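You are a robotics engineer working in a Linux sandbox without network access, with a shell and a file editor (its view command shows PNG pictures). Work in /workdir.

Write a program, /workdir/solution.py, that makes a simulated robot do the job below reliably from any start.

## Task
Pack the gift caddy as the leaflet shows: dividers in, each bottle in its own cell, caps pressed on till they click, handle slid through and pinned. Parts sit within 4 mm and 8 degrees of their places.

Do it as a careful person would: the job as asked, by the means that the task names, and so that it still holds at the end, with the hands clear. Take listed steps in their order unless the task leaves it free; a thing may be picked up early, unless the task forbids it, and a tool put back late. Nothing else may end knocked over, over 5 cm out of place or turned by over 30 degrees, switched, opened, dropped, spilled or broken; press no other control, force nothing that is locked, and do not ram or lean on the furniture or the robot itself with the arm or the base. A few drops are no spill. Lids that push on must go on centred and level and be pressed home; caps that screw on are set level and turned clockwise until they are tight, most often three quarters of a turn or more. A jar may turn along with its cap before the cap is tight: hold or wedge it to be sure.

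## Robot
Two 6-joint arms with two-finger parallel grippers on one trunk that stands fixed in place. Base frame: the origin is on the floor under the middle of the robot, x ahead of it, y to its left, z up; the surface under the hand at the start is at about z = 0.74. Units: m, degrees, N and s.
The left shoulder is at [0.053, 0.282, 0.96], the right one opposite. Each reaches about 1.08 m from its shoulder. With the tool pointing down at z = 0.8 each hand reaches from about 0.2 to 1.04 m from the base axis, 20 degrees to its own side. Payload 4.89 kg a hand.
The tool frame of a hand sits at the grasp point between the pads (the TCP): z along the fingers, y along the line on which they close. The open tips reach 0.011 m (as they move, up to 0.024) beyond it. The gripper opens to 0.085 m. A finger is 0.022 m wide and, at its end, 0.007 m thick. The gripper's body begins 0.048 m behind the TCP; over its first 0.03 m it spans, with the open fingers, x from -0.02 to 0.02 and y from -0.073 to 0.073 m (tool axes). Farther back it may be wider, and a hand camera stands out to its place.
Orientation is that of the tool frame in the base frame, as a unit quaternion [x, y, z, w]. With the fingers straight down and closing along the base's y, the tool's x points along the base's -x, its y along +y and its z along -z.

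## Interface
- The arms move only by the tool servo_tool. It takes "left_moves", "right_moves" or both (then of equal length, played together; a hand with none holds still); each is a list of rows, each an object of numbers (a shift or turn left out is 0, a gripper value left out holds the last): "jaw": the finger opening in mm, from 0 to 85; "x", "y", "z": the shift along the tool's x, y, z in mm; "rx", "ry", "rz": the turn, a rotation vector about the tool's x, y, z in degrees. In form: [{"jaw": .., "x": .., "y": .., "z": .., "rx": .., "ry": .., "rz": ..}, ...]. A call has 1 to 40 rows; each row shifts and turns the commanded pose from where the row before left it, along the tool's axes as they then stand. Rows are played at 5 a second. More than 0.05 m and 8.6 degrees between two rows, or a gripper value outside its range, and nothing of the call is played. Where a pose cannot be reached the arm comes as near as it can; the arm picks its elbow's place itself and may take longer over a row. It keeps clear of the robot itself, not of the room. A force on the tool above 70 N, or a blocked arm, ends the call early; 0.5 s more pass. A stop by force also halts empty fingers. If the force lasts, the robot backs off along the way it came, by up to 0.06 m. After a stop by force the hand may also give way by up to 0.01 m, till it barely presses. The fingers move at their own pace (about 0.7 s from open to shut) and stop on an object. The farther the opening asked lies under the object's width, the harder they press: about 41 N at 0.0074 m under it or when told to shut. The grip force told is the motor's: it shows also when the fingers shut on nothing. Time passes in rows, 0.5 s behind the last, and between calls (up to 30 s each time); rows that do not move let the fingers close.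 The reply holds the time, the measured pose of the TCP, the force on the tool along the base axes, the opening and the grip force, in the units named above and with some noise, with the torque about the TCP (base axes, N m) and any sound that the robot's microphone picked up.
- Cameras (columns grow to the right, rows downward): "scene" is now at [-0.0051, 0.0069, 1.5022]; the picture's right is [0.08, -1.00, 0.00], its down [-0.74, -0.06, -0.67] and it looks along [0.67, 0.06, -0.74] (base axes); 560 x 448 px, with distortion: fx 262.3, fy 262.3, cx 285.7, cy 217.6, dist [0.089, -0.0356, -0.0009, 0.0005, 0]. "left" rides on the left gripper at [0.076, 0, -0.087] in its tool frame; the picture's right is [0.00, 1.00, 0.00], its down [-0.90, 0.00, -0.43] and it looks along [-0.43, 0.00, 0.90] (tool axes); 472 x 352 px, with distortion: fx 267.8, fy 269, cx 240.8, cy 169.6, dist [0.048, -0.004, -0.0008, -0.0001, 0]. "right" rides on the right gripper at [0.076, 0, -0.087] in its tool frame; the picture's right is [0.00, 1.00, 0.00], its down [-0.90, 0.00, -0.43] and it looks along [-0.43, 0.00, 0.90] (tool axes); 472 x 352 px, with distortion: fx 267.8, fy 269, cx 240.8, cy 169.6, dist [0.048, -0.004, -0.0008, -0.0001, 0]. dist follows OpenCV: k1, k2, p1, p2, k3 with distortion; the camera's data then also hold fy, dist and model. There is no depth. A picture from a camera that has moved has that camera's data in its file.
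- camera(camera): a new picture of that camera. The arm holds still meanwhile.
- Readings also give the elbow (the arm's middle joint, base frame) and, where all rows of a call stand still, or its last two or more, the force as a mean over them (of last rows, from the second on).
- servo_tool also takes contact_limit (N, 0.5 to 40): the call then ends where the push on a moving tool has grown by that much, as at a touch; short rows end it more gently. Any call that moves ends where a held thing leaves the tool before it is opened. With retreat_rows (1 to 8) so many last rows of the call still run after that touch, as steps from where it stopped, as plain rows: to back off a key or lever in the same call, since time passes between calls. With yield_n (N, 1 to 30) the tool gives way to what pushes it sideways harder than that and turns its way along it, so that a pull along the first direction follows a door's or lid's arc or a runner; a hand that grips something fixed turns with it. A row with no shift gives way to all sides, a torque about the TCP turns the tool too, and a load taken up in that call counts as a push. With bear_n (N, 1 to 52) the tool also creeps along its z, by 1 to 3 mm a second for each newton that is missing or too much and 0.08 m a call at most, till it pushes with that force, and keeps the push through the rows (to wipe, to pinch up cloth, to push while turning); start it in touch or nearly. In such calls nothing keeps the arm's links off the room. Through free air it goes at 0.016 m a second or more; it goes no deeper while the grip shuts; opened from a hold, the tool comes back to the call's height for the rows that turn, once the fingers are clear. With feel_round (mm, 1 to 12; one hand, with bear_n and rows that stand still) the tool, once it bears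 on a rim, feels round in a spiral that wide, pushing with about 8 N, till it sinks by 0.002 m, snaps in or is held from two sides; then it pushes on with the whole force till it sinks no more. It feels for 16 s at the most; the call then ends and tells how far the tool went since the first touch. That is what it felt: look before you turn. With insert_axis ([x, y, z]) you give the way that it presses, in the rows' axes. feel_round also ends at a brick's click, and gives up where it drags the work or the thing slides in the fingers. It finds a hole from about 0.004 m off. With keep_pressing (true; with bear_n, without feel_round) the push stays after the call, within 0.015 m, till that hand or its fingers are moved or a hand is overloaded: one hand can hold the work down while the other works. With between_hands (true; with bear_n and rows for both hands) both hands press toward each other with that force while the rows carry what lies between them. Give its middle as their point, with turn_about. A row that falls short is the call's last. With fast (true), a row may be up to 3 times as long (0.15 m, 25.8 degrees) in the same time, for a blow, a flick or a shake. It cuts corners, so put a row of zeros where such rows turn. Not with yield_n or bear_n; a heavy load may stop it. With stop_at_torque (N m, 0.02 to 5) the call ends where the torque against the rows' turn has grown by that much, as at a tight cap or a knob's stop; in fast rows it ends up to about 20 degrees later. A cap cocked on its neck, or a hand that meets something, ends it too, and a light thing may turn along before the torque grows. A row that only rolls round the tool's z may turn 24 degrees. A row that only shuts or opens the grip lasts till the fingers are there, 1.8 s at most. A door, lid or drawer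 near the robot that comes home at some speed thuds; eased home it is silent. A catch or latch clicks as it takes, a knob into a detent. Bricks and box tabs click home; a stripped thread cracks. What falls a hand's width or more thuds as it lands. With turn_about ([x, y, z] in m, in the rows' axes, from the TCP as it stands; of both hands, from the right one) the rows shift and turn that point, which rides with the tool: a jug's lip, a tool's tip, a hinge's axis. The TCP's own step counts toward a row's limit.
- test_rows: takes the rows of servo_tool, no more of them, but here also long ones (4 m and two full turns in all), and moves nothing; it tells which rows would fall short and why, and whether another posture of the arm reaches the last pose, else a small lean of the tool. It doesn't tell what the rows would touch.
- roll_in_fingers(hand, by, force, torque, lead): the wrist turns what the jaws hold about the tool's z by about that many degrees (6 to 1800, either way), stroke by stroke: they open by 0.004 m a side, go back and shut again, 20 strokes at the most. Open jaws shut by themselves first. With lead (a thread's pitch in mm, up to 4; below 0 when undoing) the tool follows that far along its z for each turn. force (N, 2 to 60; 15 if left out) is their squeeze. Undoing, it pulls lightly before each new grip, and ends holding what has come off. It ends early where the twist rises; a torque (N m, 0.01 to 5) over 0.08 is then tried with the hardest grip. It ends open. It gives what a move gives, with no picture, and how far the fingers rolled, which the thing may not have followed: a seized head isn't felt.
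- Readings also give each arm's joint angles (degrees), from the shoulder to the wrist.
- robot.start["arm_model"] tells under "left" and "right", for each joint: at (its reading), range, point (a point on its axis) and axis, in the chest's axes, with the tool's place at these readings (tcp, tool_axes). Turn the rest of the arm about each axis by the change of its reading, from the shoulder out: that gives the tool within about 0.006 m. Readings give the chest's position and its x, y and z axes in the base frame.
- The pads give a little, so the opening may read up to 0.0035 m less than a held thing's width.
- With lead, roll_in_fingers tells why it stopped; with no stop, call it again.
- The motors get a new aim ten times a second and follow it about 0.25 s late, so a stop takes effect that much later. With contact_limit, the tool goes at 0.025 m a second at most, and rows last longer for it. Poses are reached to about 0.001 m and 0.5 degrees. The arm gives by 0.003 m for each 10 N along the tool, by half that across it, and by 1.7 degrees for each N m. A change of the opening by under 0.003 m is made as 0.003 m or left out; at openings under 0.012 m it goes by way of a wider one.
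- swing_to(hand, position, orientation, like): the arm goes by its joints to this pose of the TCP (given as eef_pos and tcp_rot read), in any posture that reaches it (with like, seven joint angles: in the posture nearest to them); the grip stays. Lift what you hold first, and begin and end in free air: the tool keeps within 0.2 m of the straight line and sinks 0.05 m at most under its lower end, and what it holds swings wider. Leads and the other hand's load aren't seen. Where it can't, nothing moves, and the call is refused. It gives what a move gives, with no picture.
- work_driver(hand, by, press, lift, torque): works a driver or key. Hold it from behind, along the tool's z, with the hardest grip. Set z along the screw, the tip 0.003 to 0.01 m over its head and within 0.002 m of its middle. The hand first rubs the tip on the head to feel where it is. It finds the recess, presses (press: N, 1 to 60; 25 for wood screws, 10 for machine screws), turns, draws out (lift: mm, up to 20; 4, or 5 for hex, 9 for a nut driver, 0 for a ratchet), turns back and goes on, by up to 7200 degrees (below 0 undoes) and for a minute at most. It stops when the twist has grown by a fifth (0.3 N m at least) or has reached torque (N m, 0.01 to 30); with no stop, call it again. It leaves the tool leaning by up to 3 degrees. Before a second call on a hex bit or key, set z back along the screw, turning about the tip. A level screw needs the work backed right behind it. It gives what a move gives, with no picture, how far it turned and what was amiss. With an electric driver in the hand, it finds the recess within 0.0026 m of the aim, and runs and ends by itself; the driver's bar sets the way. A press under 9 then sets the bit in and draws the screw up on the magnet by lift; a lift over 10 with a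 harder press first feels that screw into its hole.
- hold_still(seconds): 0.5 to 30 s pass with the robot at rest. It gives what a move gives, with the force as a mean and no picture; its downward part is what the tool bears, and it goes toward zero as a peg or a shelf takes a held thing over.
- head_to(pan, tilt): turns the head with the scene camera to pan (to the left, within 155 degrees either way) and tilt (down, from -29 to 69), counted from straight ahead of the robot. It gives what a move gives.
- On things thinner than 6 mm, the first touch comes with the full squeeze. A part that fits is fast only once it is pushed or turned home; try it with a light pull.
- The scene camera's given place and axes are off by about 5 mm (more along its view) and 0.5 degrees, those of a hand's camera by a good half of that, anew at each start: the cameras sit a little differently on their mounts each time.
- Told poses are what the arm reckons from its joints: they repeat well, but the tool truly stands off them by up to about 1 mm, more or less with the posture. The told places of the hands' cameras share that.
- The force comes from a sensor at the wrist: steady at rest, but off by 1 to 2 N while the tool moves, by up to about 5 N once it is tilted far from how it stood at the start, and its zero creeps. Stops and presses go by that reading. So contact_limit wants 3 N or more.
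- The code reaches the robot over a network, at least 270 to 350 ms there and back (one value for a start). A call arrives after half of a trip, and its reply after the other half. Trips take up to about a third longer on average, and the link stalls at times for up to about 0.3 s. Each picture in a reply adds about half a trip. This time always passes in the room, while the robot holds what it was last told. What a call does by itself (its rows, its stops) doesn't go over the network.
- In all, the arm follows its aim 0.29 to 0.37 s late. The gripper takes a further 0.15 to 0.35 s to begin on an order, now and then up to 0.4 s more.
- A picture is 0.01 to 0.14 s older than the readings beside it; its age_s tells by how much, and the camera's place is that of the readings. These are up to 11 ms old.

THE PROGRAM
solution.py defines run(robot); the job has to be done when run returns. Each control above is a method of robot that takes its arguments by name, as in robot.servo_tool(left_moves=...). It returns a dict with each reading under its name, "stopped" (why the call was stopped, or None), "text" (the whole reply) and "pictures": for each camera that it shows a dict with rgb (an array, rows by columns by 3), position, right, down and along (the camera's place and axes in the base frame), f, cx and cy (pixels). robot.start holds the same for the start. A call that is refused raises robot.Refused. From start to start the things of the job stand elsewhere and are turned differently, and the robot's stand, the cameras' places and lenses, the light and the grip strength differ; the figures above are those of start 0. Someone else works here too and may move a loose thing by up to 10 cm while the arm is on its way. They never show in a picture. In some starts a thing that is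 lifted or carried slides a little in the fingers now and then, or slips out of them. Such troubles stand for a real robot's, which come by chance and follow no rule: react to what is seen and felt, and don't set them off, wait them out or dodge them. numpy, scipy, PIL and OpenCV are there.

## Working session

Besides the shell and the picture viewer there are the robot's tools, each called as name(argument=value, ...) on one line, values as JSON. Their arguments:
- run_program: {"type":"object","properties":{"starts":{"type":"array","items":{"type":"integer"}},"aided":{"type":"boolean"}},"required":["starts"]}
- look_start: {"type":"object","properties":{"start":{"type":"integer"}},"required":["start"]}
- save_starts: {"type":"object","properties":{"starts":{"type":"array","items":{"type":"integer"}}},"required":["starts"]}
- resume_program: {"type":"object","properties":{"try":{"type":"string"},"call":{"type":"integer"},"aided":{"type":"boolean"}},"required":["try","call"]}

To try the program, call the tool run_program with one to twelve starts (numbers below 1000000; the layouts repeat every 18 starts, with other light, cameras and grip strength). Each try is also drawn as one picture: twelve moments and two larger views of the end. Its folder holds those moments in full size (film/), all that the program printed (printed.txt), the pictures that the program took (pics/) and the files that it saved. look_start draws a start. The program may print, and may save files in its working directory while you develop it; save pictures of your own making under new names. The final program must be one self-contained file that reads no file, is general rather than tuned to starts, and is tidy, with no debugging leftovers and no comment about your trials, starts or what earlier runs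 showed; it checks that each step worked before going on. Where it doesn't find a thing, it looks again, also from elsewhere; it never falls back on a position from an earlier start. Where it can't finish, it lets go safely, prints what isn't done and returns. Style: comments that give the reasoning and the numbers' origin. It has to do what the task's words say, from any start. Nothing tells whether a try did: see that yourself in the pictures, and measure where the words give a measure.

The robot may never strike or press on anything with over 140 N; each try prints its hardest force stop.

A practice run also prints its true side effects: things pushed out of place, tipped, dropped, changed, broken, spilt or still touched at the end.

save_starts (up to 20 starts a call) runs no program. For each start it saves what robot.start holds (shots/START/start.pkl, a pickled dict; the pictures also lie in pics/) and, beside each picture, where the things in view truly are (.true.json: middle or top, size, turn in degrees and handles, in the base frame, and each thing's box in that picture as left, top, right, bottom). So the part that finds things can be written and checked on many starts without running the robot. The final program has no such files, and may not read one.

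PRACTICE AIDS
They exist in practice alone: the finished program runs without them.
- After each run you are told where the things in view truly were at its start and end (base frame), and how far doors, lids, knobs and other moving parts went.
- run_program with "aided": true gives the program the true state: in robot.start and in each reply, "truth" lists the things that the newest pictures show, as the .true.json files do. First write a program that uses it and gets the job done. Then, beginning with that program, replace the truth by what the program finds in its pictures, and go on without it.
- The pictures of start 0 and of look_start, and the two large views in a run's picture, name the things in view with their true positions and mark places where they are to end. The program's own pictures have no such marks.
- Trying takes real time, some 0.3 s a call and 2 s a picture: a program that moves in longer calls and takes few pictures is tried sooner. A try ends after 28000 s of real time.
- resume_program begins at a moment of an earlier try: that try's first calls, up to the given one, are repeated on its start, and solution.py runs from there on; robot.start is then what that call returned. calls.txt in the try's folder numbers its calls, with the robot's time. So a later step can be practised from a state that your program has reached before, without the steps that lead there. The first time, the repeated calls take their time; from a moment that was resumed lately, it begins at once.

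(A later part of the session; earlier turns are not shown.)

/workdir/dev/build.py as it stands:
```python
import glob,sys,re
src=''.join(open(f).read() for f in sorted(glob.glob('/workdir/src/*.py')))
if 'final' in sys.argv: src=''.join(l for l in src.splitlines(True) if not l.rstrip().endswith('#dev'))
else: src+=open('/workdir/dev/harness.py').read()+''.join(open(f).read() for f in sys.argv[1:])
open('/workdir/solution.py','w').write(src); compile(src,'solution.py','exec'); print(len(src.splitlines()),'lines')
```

```bash
cd /workdir && python3 dev/build.py final && sed -n 1,420p solution.py
```

```text
2265 lines
import contextlib
import dataclasses
import functools
import itertools
import math

import cv2
import numpy as np
from scipy import ndimage
from scipy.linalg import block_diag
from scipy.optimize import differential_evolution, linear_sum_assignment
from scipy.spatial import ConvexHull
from scipy.spatial.distance import cdist
from scipy.spatial.transform import Rotation

# ---------------------------------------------------------------------------
# Frames.  Lengths are in mm and angles in degrees throughout; a pose is a
# 4 x 4 matrix.
# ---------------------------------------------------------------------------

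TABLE = 740.0  # height of the table top, from the robot's data sheet


def shift(x=0.0, y=0.0, z=0.0):
    pose = np.eye(4)
    pose[:3, 3] = x, y, z
    return pose


def turn(x=0.0, y=0.0, z=0.0):
    """The pose that turns by this rotation vector."""
    pose = np.eye(4)
    pose[:3, :3] = cv2.Rodrigues(np.radians([x, y, z], dtype=float))[0]
    return pose


def nudge(six):
    """The pose of a shift (first three numbers) and a turn (last three)."""
    return shift(*six[:3]) @ turn(*six[3:])


def inverse(pose):
    return np.linalg.inv(pose)


def place(pose, points):
    return np.asarray(points, float) @ pose[:3, :3].T + pose[:3, 3]


def rotvec(pose):
    return Rotation.from_matrix(pose[:3, :3]).as_rotvec(degrees=True)


def gap(a, b):
    """How far two poses lie apart: (distance, angle)."""
    step = inverse(a) @ b
    return np.linalg.norm(step[:3, 3]), np.linalg.norm(rotvec(step))


def heading(pose):
    return math.degrees(math.atan2(pose[1, 0], pose[0, 0]))


def wrap(angle):
    return (angle + 180.0) % 360.0 - 180.0


def unit(vectors):
    return vectors / np.maximum(np.linalg.norm(vectors, axis=-1, keepdims=True), 1e-9)


def on_table(x, y, yaw=0.0, height=0.0):
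    return shift(x, y, TABLE + height) @ turn(z=yaw)


def raised(pose, height):
    return shift(z=height) @ pose


def drawn_back(tool, way):
    """The tool moved so far upward as it can without moving across its jaws."""
    return shift(*(way * unit((0.0, 0.0, 1.0) - tool[2, 1] * tool[:3, 1]))) @ tool


def pointing_down(yaw=0.0, lean=0.0):
    """Tool attitude: fingers down, the camera on the side opposite to `yaw`.

    A positive lean swings the hand about its closing line so that the camera
    rises and comes over the fingertips.
    """
    return turn(z=yaw) @ turn(y=180.0 + lean)


def mean_pose(poses):
    pose = shift(*np.mean(poses, axis=0)[:3, 3])
    pose[:3, :3] = Rotation.from_matrix(np.array(poses)[:, :3, :3]).mean().as_matrix()
    return pose


class Failed(Exception):
    """A step that did not work; the text says which and why."""


# ---------------------------------------------------------------------------
# The arms
# ---------------------------------------------------------------------------

class Kinematics:
    """Reach of one arm, from the joint axes that the robot tells at the start."""

    def __init__(self, start, name):
        model = start["arm_model"][name]
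        chest = shift(*np.multiply(start["chest position"], 1000.0))
        chest[:3, :3] = np.transpose(start["chest axes"])
        # One of the seven listed joints is a placeholder without an axis.
        self.used = [i for i, axis in enumerate(model["axis"]) if any(axis)]
        self.zero = np.array(model["at"])[self.used]
        self.axes = unit(np.array(model["axis"])[self.used]) @ chest[:3, :3].T
        self.points = place(chest, np.array(model["point"])[self.used] * 1000.0)
        tool = shift(*np.multiply(model["tcp"], 1000.0))
        tool[:3, :3] = Rotation.from_matrix(np.transpose(model["tool_axes"])).as_matrix()
        self.tool = chest @ tool
        self.low, self.high = np.array(model["range"])[self.used].T
        # Stay clear of the stretched elbow and of the straight wrist, where a
        # small move of the tool needs a large one of the joints.
        self.low[2] = 8.0
        self.low[4], self.high[4] = 15.0, 165.0

    def forward(self, joints):
        pose, axes, points = np.eye(4), [], []
        for axis, point, angle in zip(self.axes, self.points, joints - self.zero):
            axes.append(pose[:3, :3] @ axis)
            points.append(place(pose, point))
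            step = turn(*(axis * angle))
            step[:3, 3] = point - step[:3, :3] @ point
            pose = pose @ step
        return pose @ self.tool, np.array(axes), np.array(points)

    def solve(self, goal, joints):
        """Joint angles near `joints` that put the tool at `goal`, or None."""
        joints = np.array(joints, float)
        for _ in range(30):
            pose, axes, points = self.forward(joints)
            # A turn counts as the way that it moves a point 200 mm off.
            spin = cv2.Rodrigues(goal[:3, :3] @ pose[:3, :3].T)[0].ravel()
            error = np.r_[goal[:3, 3] - pose[:3, 3], 200.0 * spin]
            if np.linalg.norm(error) < 0.5:
                return joints
            jacobian = np.r_[np.cross(axes, pose[:3, 3] - points).T, 200.0 * axes.T]
            step = np.linalg.solve(jacobian.T @ jacobian + 25.0 * np.eye(6), jacobian.T @ error)
            joints += np.degrees(step) * min(1.0, 0.5 / np.abs(step).max())
            joints[2] = max(joints[2], 2.0)
        return None

    def posture(self, goal):
        """Joint angles for the tool at `goal`, elbow up as at the start, or None."""
        roll = swing_and_roll(self.tool, goal)[1]
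        joints = self.solve(goal @ turn(z=-roll), self.zero)
        if joints is not None:
            joints[5] = wrap(joints[5] + roll * np.sign(self.axes[5] @ self.tool[:3, 2]))
        return joints

    def margin(self, joints):
        """Degrees to the nearest joint limit (below 0: out of reach)."""
        return -90.0 if joints is None else min((joints - self.low).min(), (self.high - joints).min())

    def spine(self, joints):
        """Points along the middle of the arm, the wrist's eight last, and then of the hand."""
        tool, axes, points = self.forward(joints)
        # The upper arm runs beside the forearm's plane.
        elbow = points[2] + axes[1] * ((points[1] - points[2]) @ axes[1])
        # The wrist's last two axes meet 238 mm behind the TCP.
        corner, flange, tip = place(tool, [(0, 0, -238), (0, 0, -180), (0, 0, 0)])
        links = [np.linspace(a, b, count) for a, b, count in (
            (points[1], elbow, 8), (points[2], points[3], 8), (points[3], points[4], 4), (points[4], corner, 4))]
        return np.concatenate(links), np.linspace(flange, tip, 5)


def swing_and_roll(a, b):
    """Split the turn from a to b: a swing of the z axis, and a roll about it."""
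    cross = np.cross(a[:3, 2], b[:3, 2])
    swing = unit(cross) * math.degrees(math.atan2(np.linalg.norm(cross), a[:3, 2] @ b[:3, 2]))
    return swing, heading(inverse(turn(*swing) @ a) @ b)


def line(a, b, step, long_way=False):
    """Poses from a straight to b, `step` apart (a degree counts 4 mm), slower at both ends."""
    swing, roll = swing_and_roll(a, b)
    if long_way:
        roll -= math.copysign(360.0, roll)
    way = b[:3, 3] - a[:3, 3]
    length = max(np.linalg.norm(way), 4.0 * math.hypot(np.linalg.norm(swing), roll))
    count = max(math.ceil(length / step), 1)
    shares = np.minimum((np.arange(count + 1) + 0.5) / count, 1.0)
    return [shift(*(a[:3, 3] + share * way)) @ turn(*(swing * share)) @ shift(*-a[:3, 3]) @ a
            @ turn(z=roll * share) for share in shares]


def rows_through(start, poses):
    """Rows of servo_tool that lead from `start` through these poses."""
    rows = []
    for pose in poses:
        step = inverse(start) @ pose
        values = np.r_[step[:3, 3], rotvec(step)]
        rows.append(dict(zip(("x", "y", "z", "rx", "ry", "rz"), map(float, values))))
        start = pose
    return rows


# ---------------------------------------------------------------------------
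# Shapes.  The sizes were measured on close-up pictures of the parts.
# ---------------------------------------------------------------------------

class Shape:
    """A body made of convex solids, each given by its corners."""

    def __init__(self, *solids, spacing=2.0, opacity=1.0):
        self.solids = [np.array(corners, float) for corners in solids]
        self.hulls = [ConvexHull(corners) for corners in self.solids]
        self.planes = [np.unique(hull.equations.round(6), axis=0) for hull in self.hulls]
        self.corners = np.concatenate(self.solids + [np.zeros((0, 3))])
        self.spacing, self.opacity = spacing, opacity

    def distance(self, points, skip=None):
        """How far points lie outside the body (a little too short near its corners)."""
        return np.min([(points @ planes[:, :3].T + planes[:, 3]).max(1)
                       for k, planes in enumerate(self.planes) if k != skip]
                      + [np.full(len(points), np.inf)], axis=0)

    def hides(self, eye, points, margin):
        """Which points lie behind the body, grown by `margin`, as seen from `eye`."""
        hidden = np.zeros(len(points), bool)
        for planes in self.planes:
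            height = planes[:, :3] @ eye + planes[:, 3] - margin
            slope = (points - eye) @ planes[:, :3].T
            crossing = -height / np.where(slope == 0.0, 1e-9, slope)
            enters = np.where(slope < 0.0, crossing, 0.0).max(1)
            leaves = np.where(slope >= 0.0, crossing, 1.0).min(1)
            hidden |= np.maximum(enters, 0.0) < np.minimum(leaves, 1.0)
        return hidden

    def bounds(self):
        """The corners of the box round it, the lowest first and the highest last."""
        return np.array(box(*zip(self.corners.min(0), self.corners.max(0))))

    def edges(self):
        """Points along the edges: place, direction and the two faces' normals."""
        found = []
        for k, hull in enumerate(self.hulls):
            rows = []
            for face, (corners, neighbours) in enumerate(zip(hull.simplices, hull.neighbors)):
                for corner, other in enumerate(neighbours):
                    first, second = hull.equations[[face, other], :3]
                    if other > face and first @ second < 1.0 - 1e-6:
                        a, b = hull.points[np.delete(corners, corner)]
                        count = math.ceil(np.linalg.norm(b - a) / self.spacing)
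                        rows += [(a + (b - a) * (i + 0.5) / count, unit(b - a), first, second)
                                 for i in range(count)]
            rows = np.array(rows)
            # Where two solids join there is no edge to be seen.
            found.append(rows[self.distance(rows[:, 0], skip=k) > 0.2])
        return np.concatenate(found)

    def skin(self):
        """Points some 6 mm apart on the body, for measuring clearance."""
        points = np.r_[self.corners, self.edges[:, 0]]
        low, high = points.min(0), points.max(0)
        grid = np.stack(np.meshgrid(*[np.linspace(a, b, int((b - a) / 8.0) + 2)
                                      for a, b in zip(low, high)]), -1).reshape(-1, 3)
        points = np.r_[points, grid[np.abs(self.distance(grid) + 2.0) < 2.1]]
        return points[np.unique(np.round(points / 6.0), axis=0, return_index=True)[1]]


def apart(first, second):
    """The gap between two bodies, each a (shape, pose)."""
    return first[0].distance(place(inverse(first[1]) @ second[1], second[0].skin)).min()


def box(xs, ys, zs):
    return list(itertools.product(xs, ys, zs))


def slab(outline, axis, span):
    """A flat outline, drawn out along `axis` (0, 1 or 2) over `span`."""
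    return [np.insert(np.array(corner, float), axis, end) for corner in outline for end in span]


def lathe(*profile, sides=48):
    """A round solid about z through these (radius, z) pairs."""
    angles = np.linspace(0.0, 2.0 * np.pi, sides, endpoint=False)
    return [(r * np.cos(a), r * np.sin(a), z) for r, z in profile for a in angles]


def mirrored(outline):
    return [(side * u, v) for u, v in outline for side in (-1, 1)]


# The caddy stands on its origin, with the gables along x and the label on -y.
FLOOR, RIM, GABLE_IN, GABLE_OUT, GABLE_TOP, HOLE = 8.0, 58.0, 68.0, 78.0, 170.0, 152.0
CADDY = Shape(
    box((-68, 68), (-44.5, 44.5), (0, FLOOR)),
    *[box((-68, 68), (side * 44.5, side * 50.5), (0, RIM)) for side in (-1, 1)],
    *[slab(outline, 0, (end * GABLE_IN, end * GABLE_OUT)) for end in (-1, 1) for outline in (
        mirrored([(50.5, 0), (50.5, 66), (20, 143.4)]),
        itertools.product((8.6, 20), (143.4, 160.6)),
        itertools.product((-8.6, -20), (143.4, 160.6)),
        mirrored([(20, 160.6), (20, 162), (17.5, 167), (12, GABLE_TOP)]))],
    spacing=3.0)

# Dividers stand on their origin and run along x.
DIVIDER_HEIGHT = 50.0
LONG_DIVIDER = Shape(
    box((-67, 67), (-2, 2), (0, 25)),
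    *[box(xs, (-2, 2), (25, DIVIDER_HEIGHT)) for xs in ((-67, -25.5), (-20.5, 20.5), (25.5, 67))],
    spacing=1.5)
SHORT_DIVIDER = Shape(
    box((-44, 44), (-2, 2), (25, DIVIDER_HEIGHT)),
    *[box(xs, (-2, 2), (0, 25)) for xs in ((-44, -2.5), (2.5, 44))],
    spacing=1.5)

# The rack lies along x; its dividers stand 35 mm apart and 6 mm up.
RACK = Shape(box((-100, 100), (-58, 58), (0, 20)), spacing=4.0)
SLOTS = [shift(0, y, 6) for y in (35, 0, -35)]

BOTTLE_HEIGHT = 124.0
# The foot is clear glass and hardly shows; the rims of the label and the foil do.
BOTTLE = Shape(lathe((17, 0), (19.6, 11), (19.6, 76), (9, 100)), lathe((20, 11), (20, 72.5)),
               lathe((8.8, 100), (8.8, 119)), lathe((9.1, 119), (9.1, 121.8), (7.8, BOTTLE_HEIGHT)),
               opacity=0.6)
CAP_HEIGHT = 20.0
CAP = Shape(lathe((12.5, 0), (12.5, CAP_HEIGHT)), spacing=1.5)

# The handle's origin is its middle; its tip points along +x.
HANDLE = Shape(box((-100, -77), (-16, 16), (-8, 8)),
               box((-77, 92.5), (-8, 8), (-8, 8)) + box((100,), (-5, 5), (-5, 5)))
PIN_HOLE = 84.5

# The pin's origin is its middle; its tip points along +x.
PIN = Shape(*[place(turn(y=90.0), lathe(*profile, sides=32)) for profile in (
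    ((9, -26), (9, -11)), ((5, -11), (5, 4)), ((3, 4), (3, 22), (1.2, 26)))], spacing=1.0)


def reach_of_tips(jaw):
    """How far the fingertips reach past the TCP: 11 mm open, on 57 mm long links."""
    return 11.0 + math.sqrt(57.0 ** 2 - (jaw / 2 - 5.0) ** 2) - math.sqrt(57.0 ** 2 - 37.5 ** 2)


def pad(jaw, side):
    tip = reach_of_tips(jaw)
    corner = [(7.5 + 3.5 * math.cos(a), tip - 3.5 + 3.5 * math.sin(a)) for a in np.linspace(0, np.pi / 2, 4)]
    return slab(mirrored(corner + [(11, tip - 37.5)]), 1, (side * jaw / 2, side * (jaw / 2 + 7.0)))


@functools.lru_cache(maxsize=None)
def finger_shape(jaw):
    """The moving parts of a hand at this opening, in its tool frame."""
    half, tip = jaw / 2.0, reach_of_tips(jaw)
    knuckle = 63.0 + min(jaw, 60.0) / 6.0
    solids = []
    for side in (-1, 1):
        link = [(half, tip - 38), (half + 15, tip - 38), (half + 33, tip - 46),
                (knuckle, -62), (knuckle, -80), (8, -85)]
        solids += [pad(jaw, side),
                   box((-8, 8), (side * (half + 7), side * (half + 13.5)), (tip - 38, tip - 6)),
                   [(x, side * y, z) for y, z in link for x in np.array([-1, 1]) * (14 if z > -40 else 19.5)]]
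    return Shape(*solids, spacing=6.0)


@functools.lru_cache(maxsize=None)
def hand_shape(jaw):
    """A whole hand: fingers, palm, wrist, camera, its bracket and the box opposite."""
    return Shape(*finger_shape(jaw).solids,
                 slab(mirrored([(12, -48), (42, -82), (38, -105)]), 0, (-19.5, 19.5)),
                 lathe((38, -100), (38, -195), sides=12),
                 lathe((58, -195), (58, -300), sides=12),
                 slab([(62, -94), (82, -84), (100, -102), (78, -120)], 1, (-16, 16)),
                 slab([(36, -112), (36, -130), (72, -104), (72, -116)], 1, (-8, 8)),
                 box((-57, -28), (-18, 18), (-125, -83)), spacing=6.0)


# ---------------------------------------------------------------------------
# Pictures
# ---------------------------------------------------------------------------

TABLE_COLOUR = np.array([120.0, 142.0, 160.0])  # the table's blue under neutral light
GAMMA = 2.2


def ramp(values, zero, one):
    return np.clip((values - zero) / (one - zero), 0.0, 1.0)


def sample(image, pixels):
    """Values of an image at these pixels, which may have any leading shape."""
    flat = pixels.reshape(-1, 2).astype(np.float32)
    padded = np.resize(flat, (-(-len(flat) // 1024), 1024, 2))
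    values = cv2.remap(image, padded, None, cv2.INTER_LINEAR, borderMode=cv2.BORDER_REPLICATE)
    return values.reshape(-1, *image.shape[2:])[:len(flat)].reshape(pixels.shape[:-1] + image.shape[2:])


def told_pose(picture):
    pose = shift(*np.multiply(picture["position"], 1000.0))
    axes = np.transpose([picture["right"], picture["down"], picture["along"]])
    pose[:3, :3] = Rotation.from_matrix(axes).as_matrix()
    return pose


class View:
    """One picture, taken from `pose`.  `hands` lists the (shape, pose) of the hands."""

    def __init__(self, picture, pose, gains=(1.0, 1.0, 1.0), hands=()):
        self.rgb = picture["rgb"]
        self.colour = (self.rgb * np.array(gains)).astype(np.float32)
        self.light = (self.colour / 255.0) ** GAMMA
        self.pose = pose
        self.hands = list(hands)
        self.matrix = np.array([[picture["f"], 0.0, picture["cx"]],
```

```bash
cd /workdir && sed -n 420,860p solution.py
```

```text
        self.matrix = np.array([[picture["f"], 0.0, picture["cx"]],
                                [0.0, picture.get("fy", picture["f"]), picture["cy"]],
                                [0.0, 0.0, 1.0]])
        self.dist = np.array(picture.get("dist", np.zeros(5)), float)

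    @property
    def eye(self):
        return self.pose[:3, 3]

    def project(self, points):
        """Pixels of base-frame points; those behind the camera go far outside."""
        local = (np.asarray(points, float) - self.eye) @ self.pose[:3, :3]
        depth = np.maximum(local[..., 2], 1.0)
        x, y = local[..., 0] / depth, local[..., 1] / depth
        k1, k2, p1, p2, k3 = self.dist
        r2 = np.minimum(x * x + y * y, 2.0)
        gain = 1.0 + r2 * (k1 + r2 * (k2 + r2 * k3))
        u = x * gain + 2 * p1 * x * y + p2 * (r2 + 2 * x * x)
        v = y * gain + 2 * p2 * x * y + p1 * (r2 + 2 * y * y)
        pixels = np.stack([u, v], -1) * self.matrix[[0, 1], [0, 1]] + self.matrix[:2, 2]
        return np.where(local[..., 2:] > 1.0, np.clip(pixels, -2e3, 2e3), -2e3)

    def covers(self, pixels, border=3.0):
        size = np.array(self.rgb.shape[1::-1]) - 1.0
        return ((pixels > border) & (pixels < size - border)).all(-1)

    def sees(self, points, others=()):
        """Which points are in the picture and not behind a hand or one of `others`."""
        seen = self.covers(self.project(points))
        for shape, pose in self.hands + list(others):
            back = inverse(pose)
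            seen[seen] = ~shape.hides(place(back, self.eye), place(back, points[seen]), 1.0)
        return seen

    def table(self):
        """For each pixel, from 0 to 1, how much it looks like the table, lit or shaded."""
        logs = np.log((cv2.GaussianBlur(self.colour, (0, 0), 0.7) + 2.0) / TABLE_COLOUR)
        red, green, blue = np.moveaxis(logs, -1, 0)
        # The bare table stays within -0.1 and +0.15 of its mean blueness; white
        # paper lies at -0.29 and the vinegar's blue label beyond +0.8.
        return (ramp(blue - red, -0.21, -0.13) * ramp(blue - red, 0.55, 0.35)
                * ramp(np.abs(green - (red + blue) / 2), 0.14, 0.08)
                * ramp(green, -1.15, -0.85)).astype(np.float32)

    def wood(self):
        """The same for the dividers' dark, reddish wood; the rack's is yellowish even in the shade."""
        red, green, blue = np.moveaxis(np.log(cv2.GaussianBlur(self.colour, (0, 0), 0.7) + 5.0), -1, 0)
        return (ramp(np.exp(green), 135.0, 115.0) * ramp(red - green, -0.02, 0.06)
                * ramp(red + blue - 2.0 * green, -0.1, 0.0)).astype(np.float32)

    def clear_of(self, others=()):
        """1 for each pixel that neither a hand nor one of `others` covers, else 0."""
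        mask = np.ones(self.rgb.shape[:2], np.float32)
        for shape, pose in self.hands + list(others):
            for corners in shape.solids:
                pixels = self.project(place(pose, corners))
                pixels = pixels[np.abs(pixels).max(1) < 2e3]
                if len(pixels) > 2 and self.covers(pixels, -60.0).any():
                    cv2.fillConvexPoly(mask, cv2.convexHull(np.rint(pixels).astype(np.int32)), 0.0)
        return cv2.erode(mask, np.ones((5, 5)))


def white_balance(views):
    """Gains for red, green and blue that give the table its known colour."""
    spots = np.array(box(range(550, 900, 10), range(-300, 500, 10), (TABLE,)))
    colours = []
    for view in views:
        pixels = view.project(spots)
        colours.append(sample(view.rgb, pixels[view.covers(pixels)]))
    colours = np.concatenate(colours).astype(float)
    colours = colours[colours.sum(1) > 200.0]
    # The table is the bluest thing that covers much of this patch.
    blueness = colours[:, 2] / (colours[:, 0] + 1.0)
    return TABLE_COLOUR / np.median(colours[blueness > 0.85 * np.percentile(blueness, 75)], axis=0)


class Outline:
    """The edges of a shape that a view should show, and the picture across them."""

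    STEP = 0.25  # pixels between the samples across an edge

    def __init__(self, shape, pose, view, others, reach, moves):
        points, along, first, second = np.moveaxis(shape.edges, 1, 0)
        eye = place(inverse(pose), view.eye)
        sight = unit(eye - points)
        facing = np.array([(first * sight).sum(1), (second * sight).sum(1)])
        rim = (facing.min(0) <= 0.0) & (facing.max(0) > 0.0)
        crease = (facing.min(0) > 0.1) & ((first * second).sum(1) < 0.6)
        keep = np.flatnonzero(rim | crease)
        keep = keep[~shape.hides(eye, points[keep] + 0.5 * sight[keep], -0.05)]
        keep = keep[view.sees(place(pose, points[keep]), others)]
        self.view, self.points, self.rim = view, points[keep], rim[keep]
        self.pixels = view.project(place(pose, self.points))
        tangent = unit(view.project(place(pose, self.points + 0.1 * along[keep])) - self.pixels)
        outward = view.project(place(pose, self.points + 0.1 * (first + second)[keep])) - self.pixels
        self.normal = tangent[:, ::-1] * (1.0, -1.0)
        self.normal *= np.where((self.normal * outward).sum(1) < 0.0, -1.0, 1.0)[:, None]
        # Pixels that each edge point goes outward with each of the small `moves`.
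        self.slopes = np.transpose([self.moved(pose @ move) for move in moves])
        if len(keep):
            self._read(tangent, reach, shape.opacity)

    def moved(self, pose):
        return ((self.view.project(place(pose, self.points)) - self.pixels) * self.normal).sum(1)

    def _read(self, tangent, reach, opacity):
        self.offsets = np.arange(-reach, reach + self.STEP / 2, self.STEP)
        across = self.pixels[:, None] + self.offsets[:, None] * self.normal[:, None]
        # The lens blurs light, not pixel values: in light an edge is steepest
        # at its true place, however soft the picture is.
        light = np.mean([sample(self.view.light, across + side * tangent[:, None])
                         for side in (-0.8, 0.0, 0.8)], axis=0)
        change = ndimage.gaussian_filter1d(light, 0.7 / self.STEP, axis=1, order=1, mode="nearest")
        self.contrast = np.linalg.norm(change, axis=2) / self.STEP
        levels = 255.0 * self.contrast / (GAMMA * (light.mean(2) + 0.003) ** (1.0 - 1.0 / GAMMA))
        # No part has the table's colour, so it can only lie outside a rim, or behind glass.
        inside = opacity * sample(self.view.table, across - 2.0 * self.normal[:, None])
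        outside = opacity * sample(self.view.table, across + 2.0 * self.normal[:, None])
        fits = (1.0 - inside) * np.where(self.rim[:, None], 0.7 + 0.3 * outside, 0.7 * (1.0 - outside))
        middle = self.contrast[:, 1:-1]
        peak = np.pad((middle > self.contrast[:, :-2]) & (middle >= self.contrast[:, 2:]), ((0, 0), (1, 1)))
        # Grain and wood figure change by up to 3 levels a pixel, edges by 8 and more.
        self.strength = peak * fits * ramp(levels, 2.0, 12.0)

    def nearest(self, expected, within):
        """Where the picture's best edge near `expected` lies, and how sure it is."""
        score = self.strength * np.exp(-0.5 * ((self.offsets - expected[:, None]) / within) ** 2)
        rows, best = np.arange(len(score)), np.clip(score.argmax(1), 1, len(self.offsets) - 2)
        a, b, c = (self.contrast[rows, best + k] for k in (-1, 0, 1))
        vertex = np.clip(0.5 * (a - c) / np.minimum(a - 2.0 * b + c, -1e-6), -0.5, 0.5)
        return self.offsets[best] + vertex * self.STEP, self.strength[rows, best]


class Fit:
    """A shape laid onto its edges in one or more views.

    `slack` tells how far it may be shifted along and turned about each of its own
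    axes, or those of `frame` (0: not at all).  `share` is the part of the expected
    edges that were found, `count` their number, `spread` the doubt that remains.
    """

    def __init__(self, shape, pose, views, slack, others=(), frame=None):
        frame = np.eye(4) if frame is None else inverse(pose) @ frame
        back = inverse(frame)
        self.pose, self.share, self.count = pose, 0.0, 0
        self.slack = np.array(slack, float)
        self.spread = self.slack.copy()
        moves = [frame @ nudge(step) @ back for step in 0.001 * np.diag(self.slack)]
        for searching in (True, False, False):
            outlines = [Outline(shape, self.pose, view, others, 40.0 if searching else 5.0, moves)
                        for view in views]
            self.outlines = [outline for outline in outlines if len(outline.points)]
            self.expected = sum(len(outline.points) for outline in self.outlines)
            if self.expected < 12:
                self.share, self.count = 0.0, 0
                return
            for outline in self.outlines:
                outline.slopes *= 1000.0
            slopes = np.concatenate([outline.slopes for outline in self.outlines])
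            gone = back @ inverse(pose) @ self.pose @ frame
            step = self._search(slopes) if searching else self._refine(slopes, gone)
            self.pose = self.pose @ frame @ nudge(step * self.slack) @ back

    def _search(self, slopes):
        """Try poses all over the slack, then ever closer round the best one."""
        strength = np.concatenate([outline.strength for outline in self.outlines])
        some = np.linspace(0, len(slopes) - 1, min(len(slopes), 400)).astype(int)
        slopes, strength = slopes[some], strength[some]
        free = np.count_nonzero(self.slack)
        trials = np.random.default_rng(0).uniform(-1.0, 1.0, (2500, 6)) * (self.slack > 0)
        best, span, middle = np.zeros(6), 1.0, strength.shape[1] // 2
        for _ in range(4):
            pitch = span * np.sqrt((slopes ** 2).sum(1).mean()) / len(trials) ** (1.0 / free)
            width = max(0.7, pitch) / Outline.STEP
            soft = ndimage.gaussian_filter1d(strength, width, axis=1, mode="constant") * width * 2.5
            steps = np.clip(np.r_[[best], best + span * trials], -1.0, 1.0)
            columns = np.clip(np.rint(steps @ slopes.T / Outline.STEP).astype(int) + middle, 0, 2 * middle)
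            best = steps[np.minimum(soft, 1.0)[np.arange(len(some)), columns].sum(1).argmax()]
            span *= 0.45
        return best

    def _refine(self, slopes, gone):
        """Least squares on the nearest edges; stray ones lose their weight."""
        # Glare makes a thing look up to 0.4 pixels thicker or thinner all round.
        # Each view gets an unknown for that, or it would be read as distance.
        slopes = np.c_[slopes, block_diag(*[0.4 * outline.rim[:, None] for outline in self.outlines])]
        step, prior = np.zeros((2, slopes.shape[1]))
        prior[:6] = np.r_[gone[:3, 3], rotvec(gone)] / np.maximum(self.slack, 1e-9) * (self.slack > 0)
        ends = np.cumsum([len(outline.points) for outline in self.outlines])
        for within in (1.5, 1.0, 0.7, 0.7):
            found, sure = np.concatenate([outline.nearest(expected, within) for outline, expected
                                          in zip(self.outlines, np.split(slopes @ step, ends))], axis=1)
            miss = found - slopes @ step
            weight = sure * np.maximum(1.0 - (miss / (2.0 * within)) ** 2, 0.0) ** 2
            # What the picture leaves open stays near the first guess.
            normal = slopes.T @ (weight[:, None] * slopes) + np.eye(len(step))
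            step = np.linalg.solve(normal, slopes.T @ (weight * found) - prior)
        self.hits = (np.abs(found - slopes @ step) < 1.0) & (sure > 0.1)
        self.share, self.count = self.hits.mean(), int(self.hits.sum())
        self.spread = np.sqrt(np.diag(np.linalg.inv(normal)))[:6] * self.slack
        return step[:6]


def find_mount(pictures, told):
    """Where a hand camera truly sits in its tool frame, from pictures with the jaws open.

    The told place is some millimetres off.  The fingers are the one thing that
    stands still in these pictures, so their mean shows them on a smooth ground.
    """
    edges = []
    for side in (-1, 1):
        for a, b in (((-10.75, 42.55, -23), (-10.75, 42.55, 5)),    # the rubber's far edge
                     ((-7, 42.55, 11), (6.5, 42.55, 11)),           # its tip
                     ((11, 44.3, -25), (11, 44.3, 5)),              # between rubber and grey plate
                     ((11, 49.3, -25), (11, 49.3, -4)),             # the plate's back
                     ((11, 44.8, -26.2), (11, 48.6, -26.2))):       # and its root
            a, b = np.multiply((a, b), (1, side, 1))
            edges += [(point, unit(b - a), (0.6, 0, -0.8), (-0.6, 0, 0.8))
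                      for point in np.linspace(a, b, int(np.linalg.norm(b - a)) + 2)]
    marks = Shape()
    marks.edges = np.array(edges)
    view = View(dict(pictures[0], rgb=np.mean([picture["rgb"] for picture in pictures], axis=0)), told)
    view.table = np.zeros(view.rgb.shape[:2], np.float32)
    # The long edges fit anywhere along the fingers, so the search begins at several places there.
    # A wide search may settle a few pixels beside the edges; a narrow one sets that right.
    fits = [Fit(marks, shift(z=z), [view], (11, 11, 5, 1, 1, 1)) for z in range(-15, 16, 3)]
    fit = max((Fit(marks, rough.pose, [view], (3, 3, 3, 1, 1, 1)) for rough in fits), key=lambda fit: fit.share)
    if fit.share < 0.8:
        raise Failed("a hand camera does not see its own fingers")
    return inverse(fit.pose) @ told


# ---------------------------------------------------------------------------
# Finding the things on the table
# ---------------------------------------------------------------------------

def nearest_views(views, pose, count):
    return sorted(views, key=lambda view: np.linalg.norm(view.eye - pose[:3, 3]))[:count]


class Survey:
    """What stands on the table, carved out of several views.

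    A spot is empty if the bare table is seen through it from somewhere.  What no
    view carves away is solid, or was not seen.
    """

    CELL = 3.0
    CORNER = np.array([330.0, -540.0])  # the mapped patch covers what the hands can reach
    SIZE = (280, 430)
    LEVELS = (3.0, 9.0, 45.0, 82.0, 110.0, 160.0)  # foot, small parts, label, shoulder, neck, gable

    def __init__(self, views):
        self.views = views
        self.spots = self.CORNER + self.CELL * np.moveaxis(np.indices(self.SIZE), 0, -1)
        self.solid = {}
        # Glints and the rims of the blue label have the table's colour too, but in
        # thin streaks.  They are wiped out, or they would bore through the bottles.
        bares = [cv2.erode(cv2.morphologyEx(view.table * view.clear_of(), cv2.MORPH_OPEN, np.ones((5, 5))),
                           np.ones((2, 2))) for view in views]
        for level in self.LEVELS:
            empty = np.zeros(self.SIZE, np.float32)
            for view, bare in zip(views, bares):
                pixels = view.project(self.layer(level))
                empty += sample(bare, pixels + 0.5) * view.covers(pixels)
            self.solid[level] = ramp(empty, min(1.6, 0.4 * len(views)), 0.3).astype(np.float32)

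    def layer(self, level):
        return np.dstack([self.spots, np.full(self.SIZE, TABLE + level)])

    def best_views(self, pose, others, count=5):
        """The nearest views in which nothing hides this place."""
        return nearest_views([view for view in self.views if view.sees(pose[None, :3, 3], others)[0]], pose, count)

    @classmethod
    def cells(cls, points):
        return np.rint((points[..., :2] - cls.CORNER) / cls.CELL).astype(np.int32)

    @classmethod
    def footprint(cls, shape, pose, margin=0.0):
        """The cells under a shape, and within `margin` of them."""
        outline = cv2.convexHull(cls.cells(place(pose, shape.corners))[:, ::-1].copy())
        mask = cv2.fillConvexPoly(np.zeros(cls.SIZE, np.uint8), outline, 1)
        return cv2.dilate(mask, np.ones((3, 3)), iterations=round(margin / cls.CELL)) > 0

    def known(self, taken, margin):
        """The cells under the things that are known, and within `margin` of them."""
        return np.any([np.zeros(self.SIZE, bool)] + [self.footprint(*body, margin) for body in taken], axis=0)

    def top(self, taken):
        """The cells that are table top: seen bare, or under or just behind a known thing."""
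        bare = (self.solid[self.LEVELS[0]] < 0.5) | self.known(taken, 9.0)
        return ndimage.binary_fill_holes(ndimage.binary_opening(bare, iterations=3))

    def candidates(self, shape, rest, yaws, taken, small):
        """(score, place) for a shape lying as `rest`, the likeliest first: solid inside, empty round it."""
        corners = place(rest, shape.corners)
        half = int(np.hypot(*corners[:, :2].T).max() / self.CELL) + 6
        patch = self.CELL * (np.moveaxis(np.indices((2 * half + 1,) * 2), 0, -1) - half)
        # A known thing, with the shade at its foot, counts neither for nor against.
        unknown, masks = ~self.known(taken, 9.0), []
        for level in self.LEVELS:
            points = np.dstack([patch, np.full(patch.shape[:2], level)]).reshape(-1, 3)
            distance = shape.distance(place(inverse(rest), points)).reshape(patch.shape[:2])
            inside = ndimage.binary_fill_holes(distance < 0.0)
            if inside.any():
                ring = ~inside & (distance > 3.0) & (distance < 12.0)
                masks.append((self.solid[level] * unknown, np.float32(inside / inside.sum() - ring / ring.sum())))
        best, best_yaw = np.full(self.SIZE, -1.0), np.zeros(self.SIZE)
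        for yaw in yaws:
            spin = cv2.getRotationMatrix2D((half, half), yaw, 1.0)
            score = np.mean([cv2.filter2D(solid, -1, cv2.warpAffine(kernel, spin, kernel.shape))
                             for solid, kernel in masks], axis=0)
            best_yaw[score > best] = yaw
            best = np.maximum(best, score)
        # The leaflet's print has edges enough to pass for any small part.
        barred = self.known(taken, 3.0) | (small & next(self.bulk(taken)))
        # Near the patch's border, the ring round a place is not all there to be judged.
        barred |= np.pad(np.zeros(np.subtract(self.SIZE, 20), bool), 10, constant_values=True)
        peaks = np.argwhere((best == ndimage.maximum_filter(best, 7)) & (best > 0.15) & ~barred)
        return [(best[cell], on_table(*self.spots[cell], best_yaw[cell]))
                for cell in sorted(map(tuple, peaks), key=lambda cell: -best[cell])]

    def plates(self, length, taken):
        """Middles, tilted in any way, at which a divider covers dark wood in all views and has none round it."""
        masks = [view.clear_of([body for body in taken if body[0] is not RACK]) for view in self.views]

        def wood(points):
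            votes, count = 0.0, 1.0
            for view, mask in zip(self.views, masks):
                pixels = view.project(points)
                seen = sample(mask, pixels) * view.covers(pixels)
                votes, count = votes + seen * sample(view.wood, pixels), count + seen
            return (votes / count) ** 2

        # Probes lie 4 mm within its outline and 4 mm without.
        ring = np.array([point for point in box(np.linspace(-1, 1, 7), (0,), np.linspace(-1, 1, 5))
                         if np.abs(point).max() == 1.0])
        probes = np.concatenate([ring * (length / 2 + out, 0, DIVIDER_HEIGHT / 2 + out) for out in (-4, 4)])
        weights = np.repeat((1.0, -0.5), len(ring)) / len(ring)

        def misfit(trials, volume):
            points = Rotation.from_rotvec(trials[3:].T).as_matrix() @ probes.T + trials[:3].T[..., None]
            return -ndimage.map_coordinates(volume, np.moveaxis(points, 1, 0) / self.CELL, order=1) @ weights

        # However it has fallen, it reaches down to the table or to the top of the rack.
        # The shelves beyond the table's edge and the leaflet's print are of its colour too.
        ground = ndimage.binary_erosion(self.top(taken), iterations=5) & ~next(self.bulk(taken))
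        traces = ndimage.gaussian_filter((wood(self.layer(4.0)) + wood(self.layer(24.0))) * ground, 6.0)
        peaks = np.argwhere((traces == ndimage.maximum_filter(traces, 31)) & (traces > 0.03))
        for cell in sorted(map(tuple, peaks), key=lambda cell: -traces[cell])[:3]:
            corner = np.r_[self.spots[cell] - 120.0, TABLE - 9.0]
            volume = wood(corner + self.CELL * np.moveaxis(np.indices((80, 80, 54)), 0, -1))
            best = differential_evolution(misfit, [(60, 180), (60, 180), (10, 80)] + [(-2, 2)] * 3, (volume,),
                                          "rand1bin", 400, 25, tol=0.002, recombination=0.9, seed=0,
                                          polish=False, updating="deferred", vectorized=True)
            if ndimage.map_coordinates(ground, self.cells(corner + best.x[:3])[:, None], order=0)[0]:
                yield nudge(np.r_[corner + best.x[:3], np.degrees(best.x[3:])])

    def bulk(self, taken):
        """Level by level, the cells of the large things at the back of the table: leaflet, carton, board."""
        solid = (self.solid[self.LEVELS[0]] > 0.5) & (self.spots[..., 0] > 750.0) & ~self.known(taken, 12.0)
        # What stays unseen behind a bottle is narrower than 70 mm.
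        disc = cv2.getStructuringElement(cv2.MORPH_ELLIPSE, (23, 23))
        for level in self.LEVELS[1:]:
            solid = cv2.morphologyEx(np.uint8(solid & (self.solid[level] > 0.5)), cv2.MORPH_OPEN, disc) > 0
            yield solid

    def backdrop(self, taken):
        """Points on those large things."""
        points, below = [np.zeros((0, 3))], 0.0
        for solid, top in zip(self.bulk(taken), self.LEVELS[2:] + (310.0,)):
            rim = self.spots[solid & ~ndimage.binary_erosion(solid, border_value=1)][::3]
            points += [np.c_[rim, np.full(len(rim), TABLE + z)] for z in np.arange(below, top, 12.0)]
            below = top
        return np.concatenate(points)


# ---------------------------------------------------------------------------
# The hands
# ---------------------------------------------------------------------------

class Arm:
    """One arm with its hand and camera."""

    STRIDE = 60.0  # mm a row through free air

    def __init__(self, robot, name):
        self.robot, self.name = robot, name
        self.side = 1.0 if name == "left" else -1.0
        self.kinematics = Kinematics(robot.start, name)
        self.load = None  # the part in the fingers
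        self.grip = None  # how it was taken
        self.clicked = False
        self.told_mount = self.mount = self.gains = None
        self.read(robot.start)
        self.start_pose = self.pose

    def read(self, reply):
        self.pose = shift(*np.multiply(reply[self.name + "_eef_pos"], 1000.0))
        self.pose[:3, :3] = Rotation.from_quat(reply[self.name + "_tcp_rot"]).as_matrix()
        self.joints = np.array(reply[self.name + "_joint angles"])[self.kinematics.used]
        self.width = reply[self.name + "_grip_width"] * 1000.0
        self.force = np.array(reply[self.name + "_wrist_force"])
        self.clicked |= any(sound in str(reply.get("heard")) for sound in ("snap", "click"))

    @property
    def hold(self):
        """The load's pose in the tool frame."""
        return self.load.local

    def check_load(self):
        if self.load and self.width < 0.5 * self.grip.width:
            part, self.load = self.load, None
            part.put(None, None)
            raise Failed(f"the {part.name} slipped out of the fingers")

    def play(self, poses, jaw=None, **options):
        """Run through these poses; tells why the call was stopped, or None.

        The rows count from the measured pose, so errors do not add up.
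        """
        rows = rows_through(self.pose, poses)
        if jaw is not None:
            rows[0]["jaw"] = float(np.clip(jaw, 0.0, 85.0))
        for first in range(0, len(rows), 40):
            reply = self.robot.servo_tool(**{self.name + "_moves": rows[first:first + 40]}, **options)
            self.read(reply)
            self.check_load()
            if reply["stopped"]:
                return reply["stopped"]
            if "out of reach" in reply["text"] and gap(self.pose, poses[:first + 40][-1])[0] > 5.0:
                raise Failed(f"the {self.name} arm fell short")
        return None

    def move(self, *goals, jaw=None):
        """Go straight from goal to goal, where nothing should be in the way."""
        legs = [line(a, b, 40.0) for a, b in zip((self.pose,) + goals, goals)]
        self.follow(legs, jaw)
```

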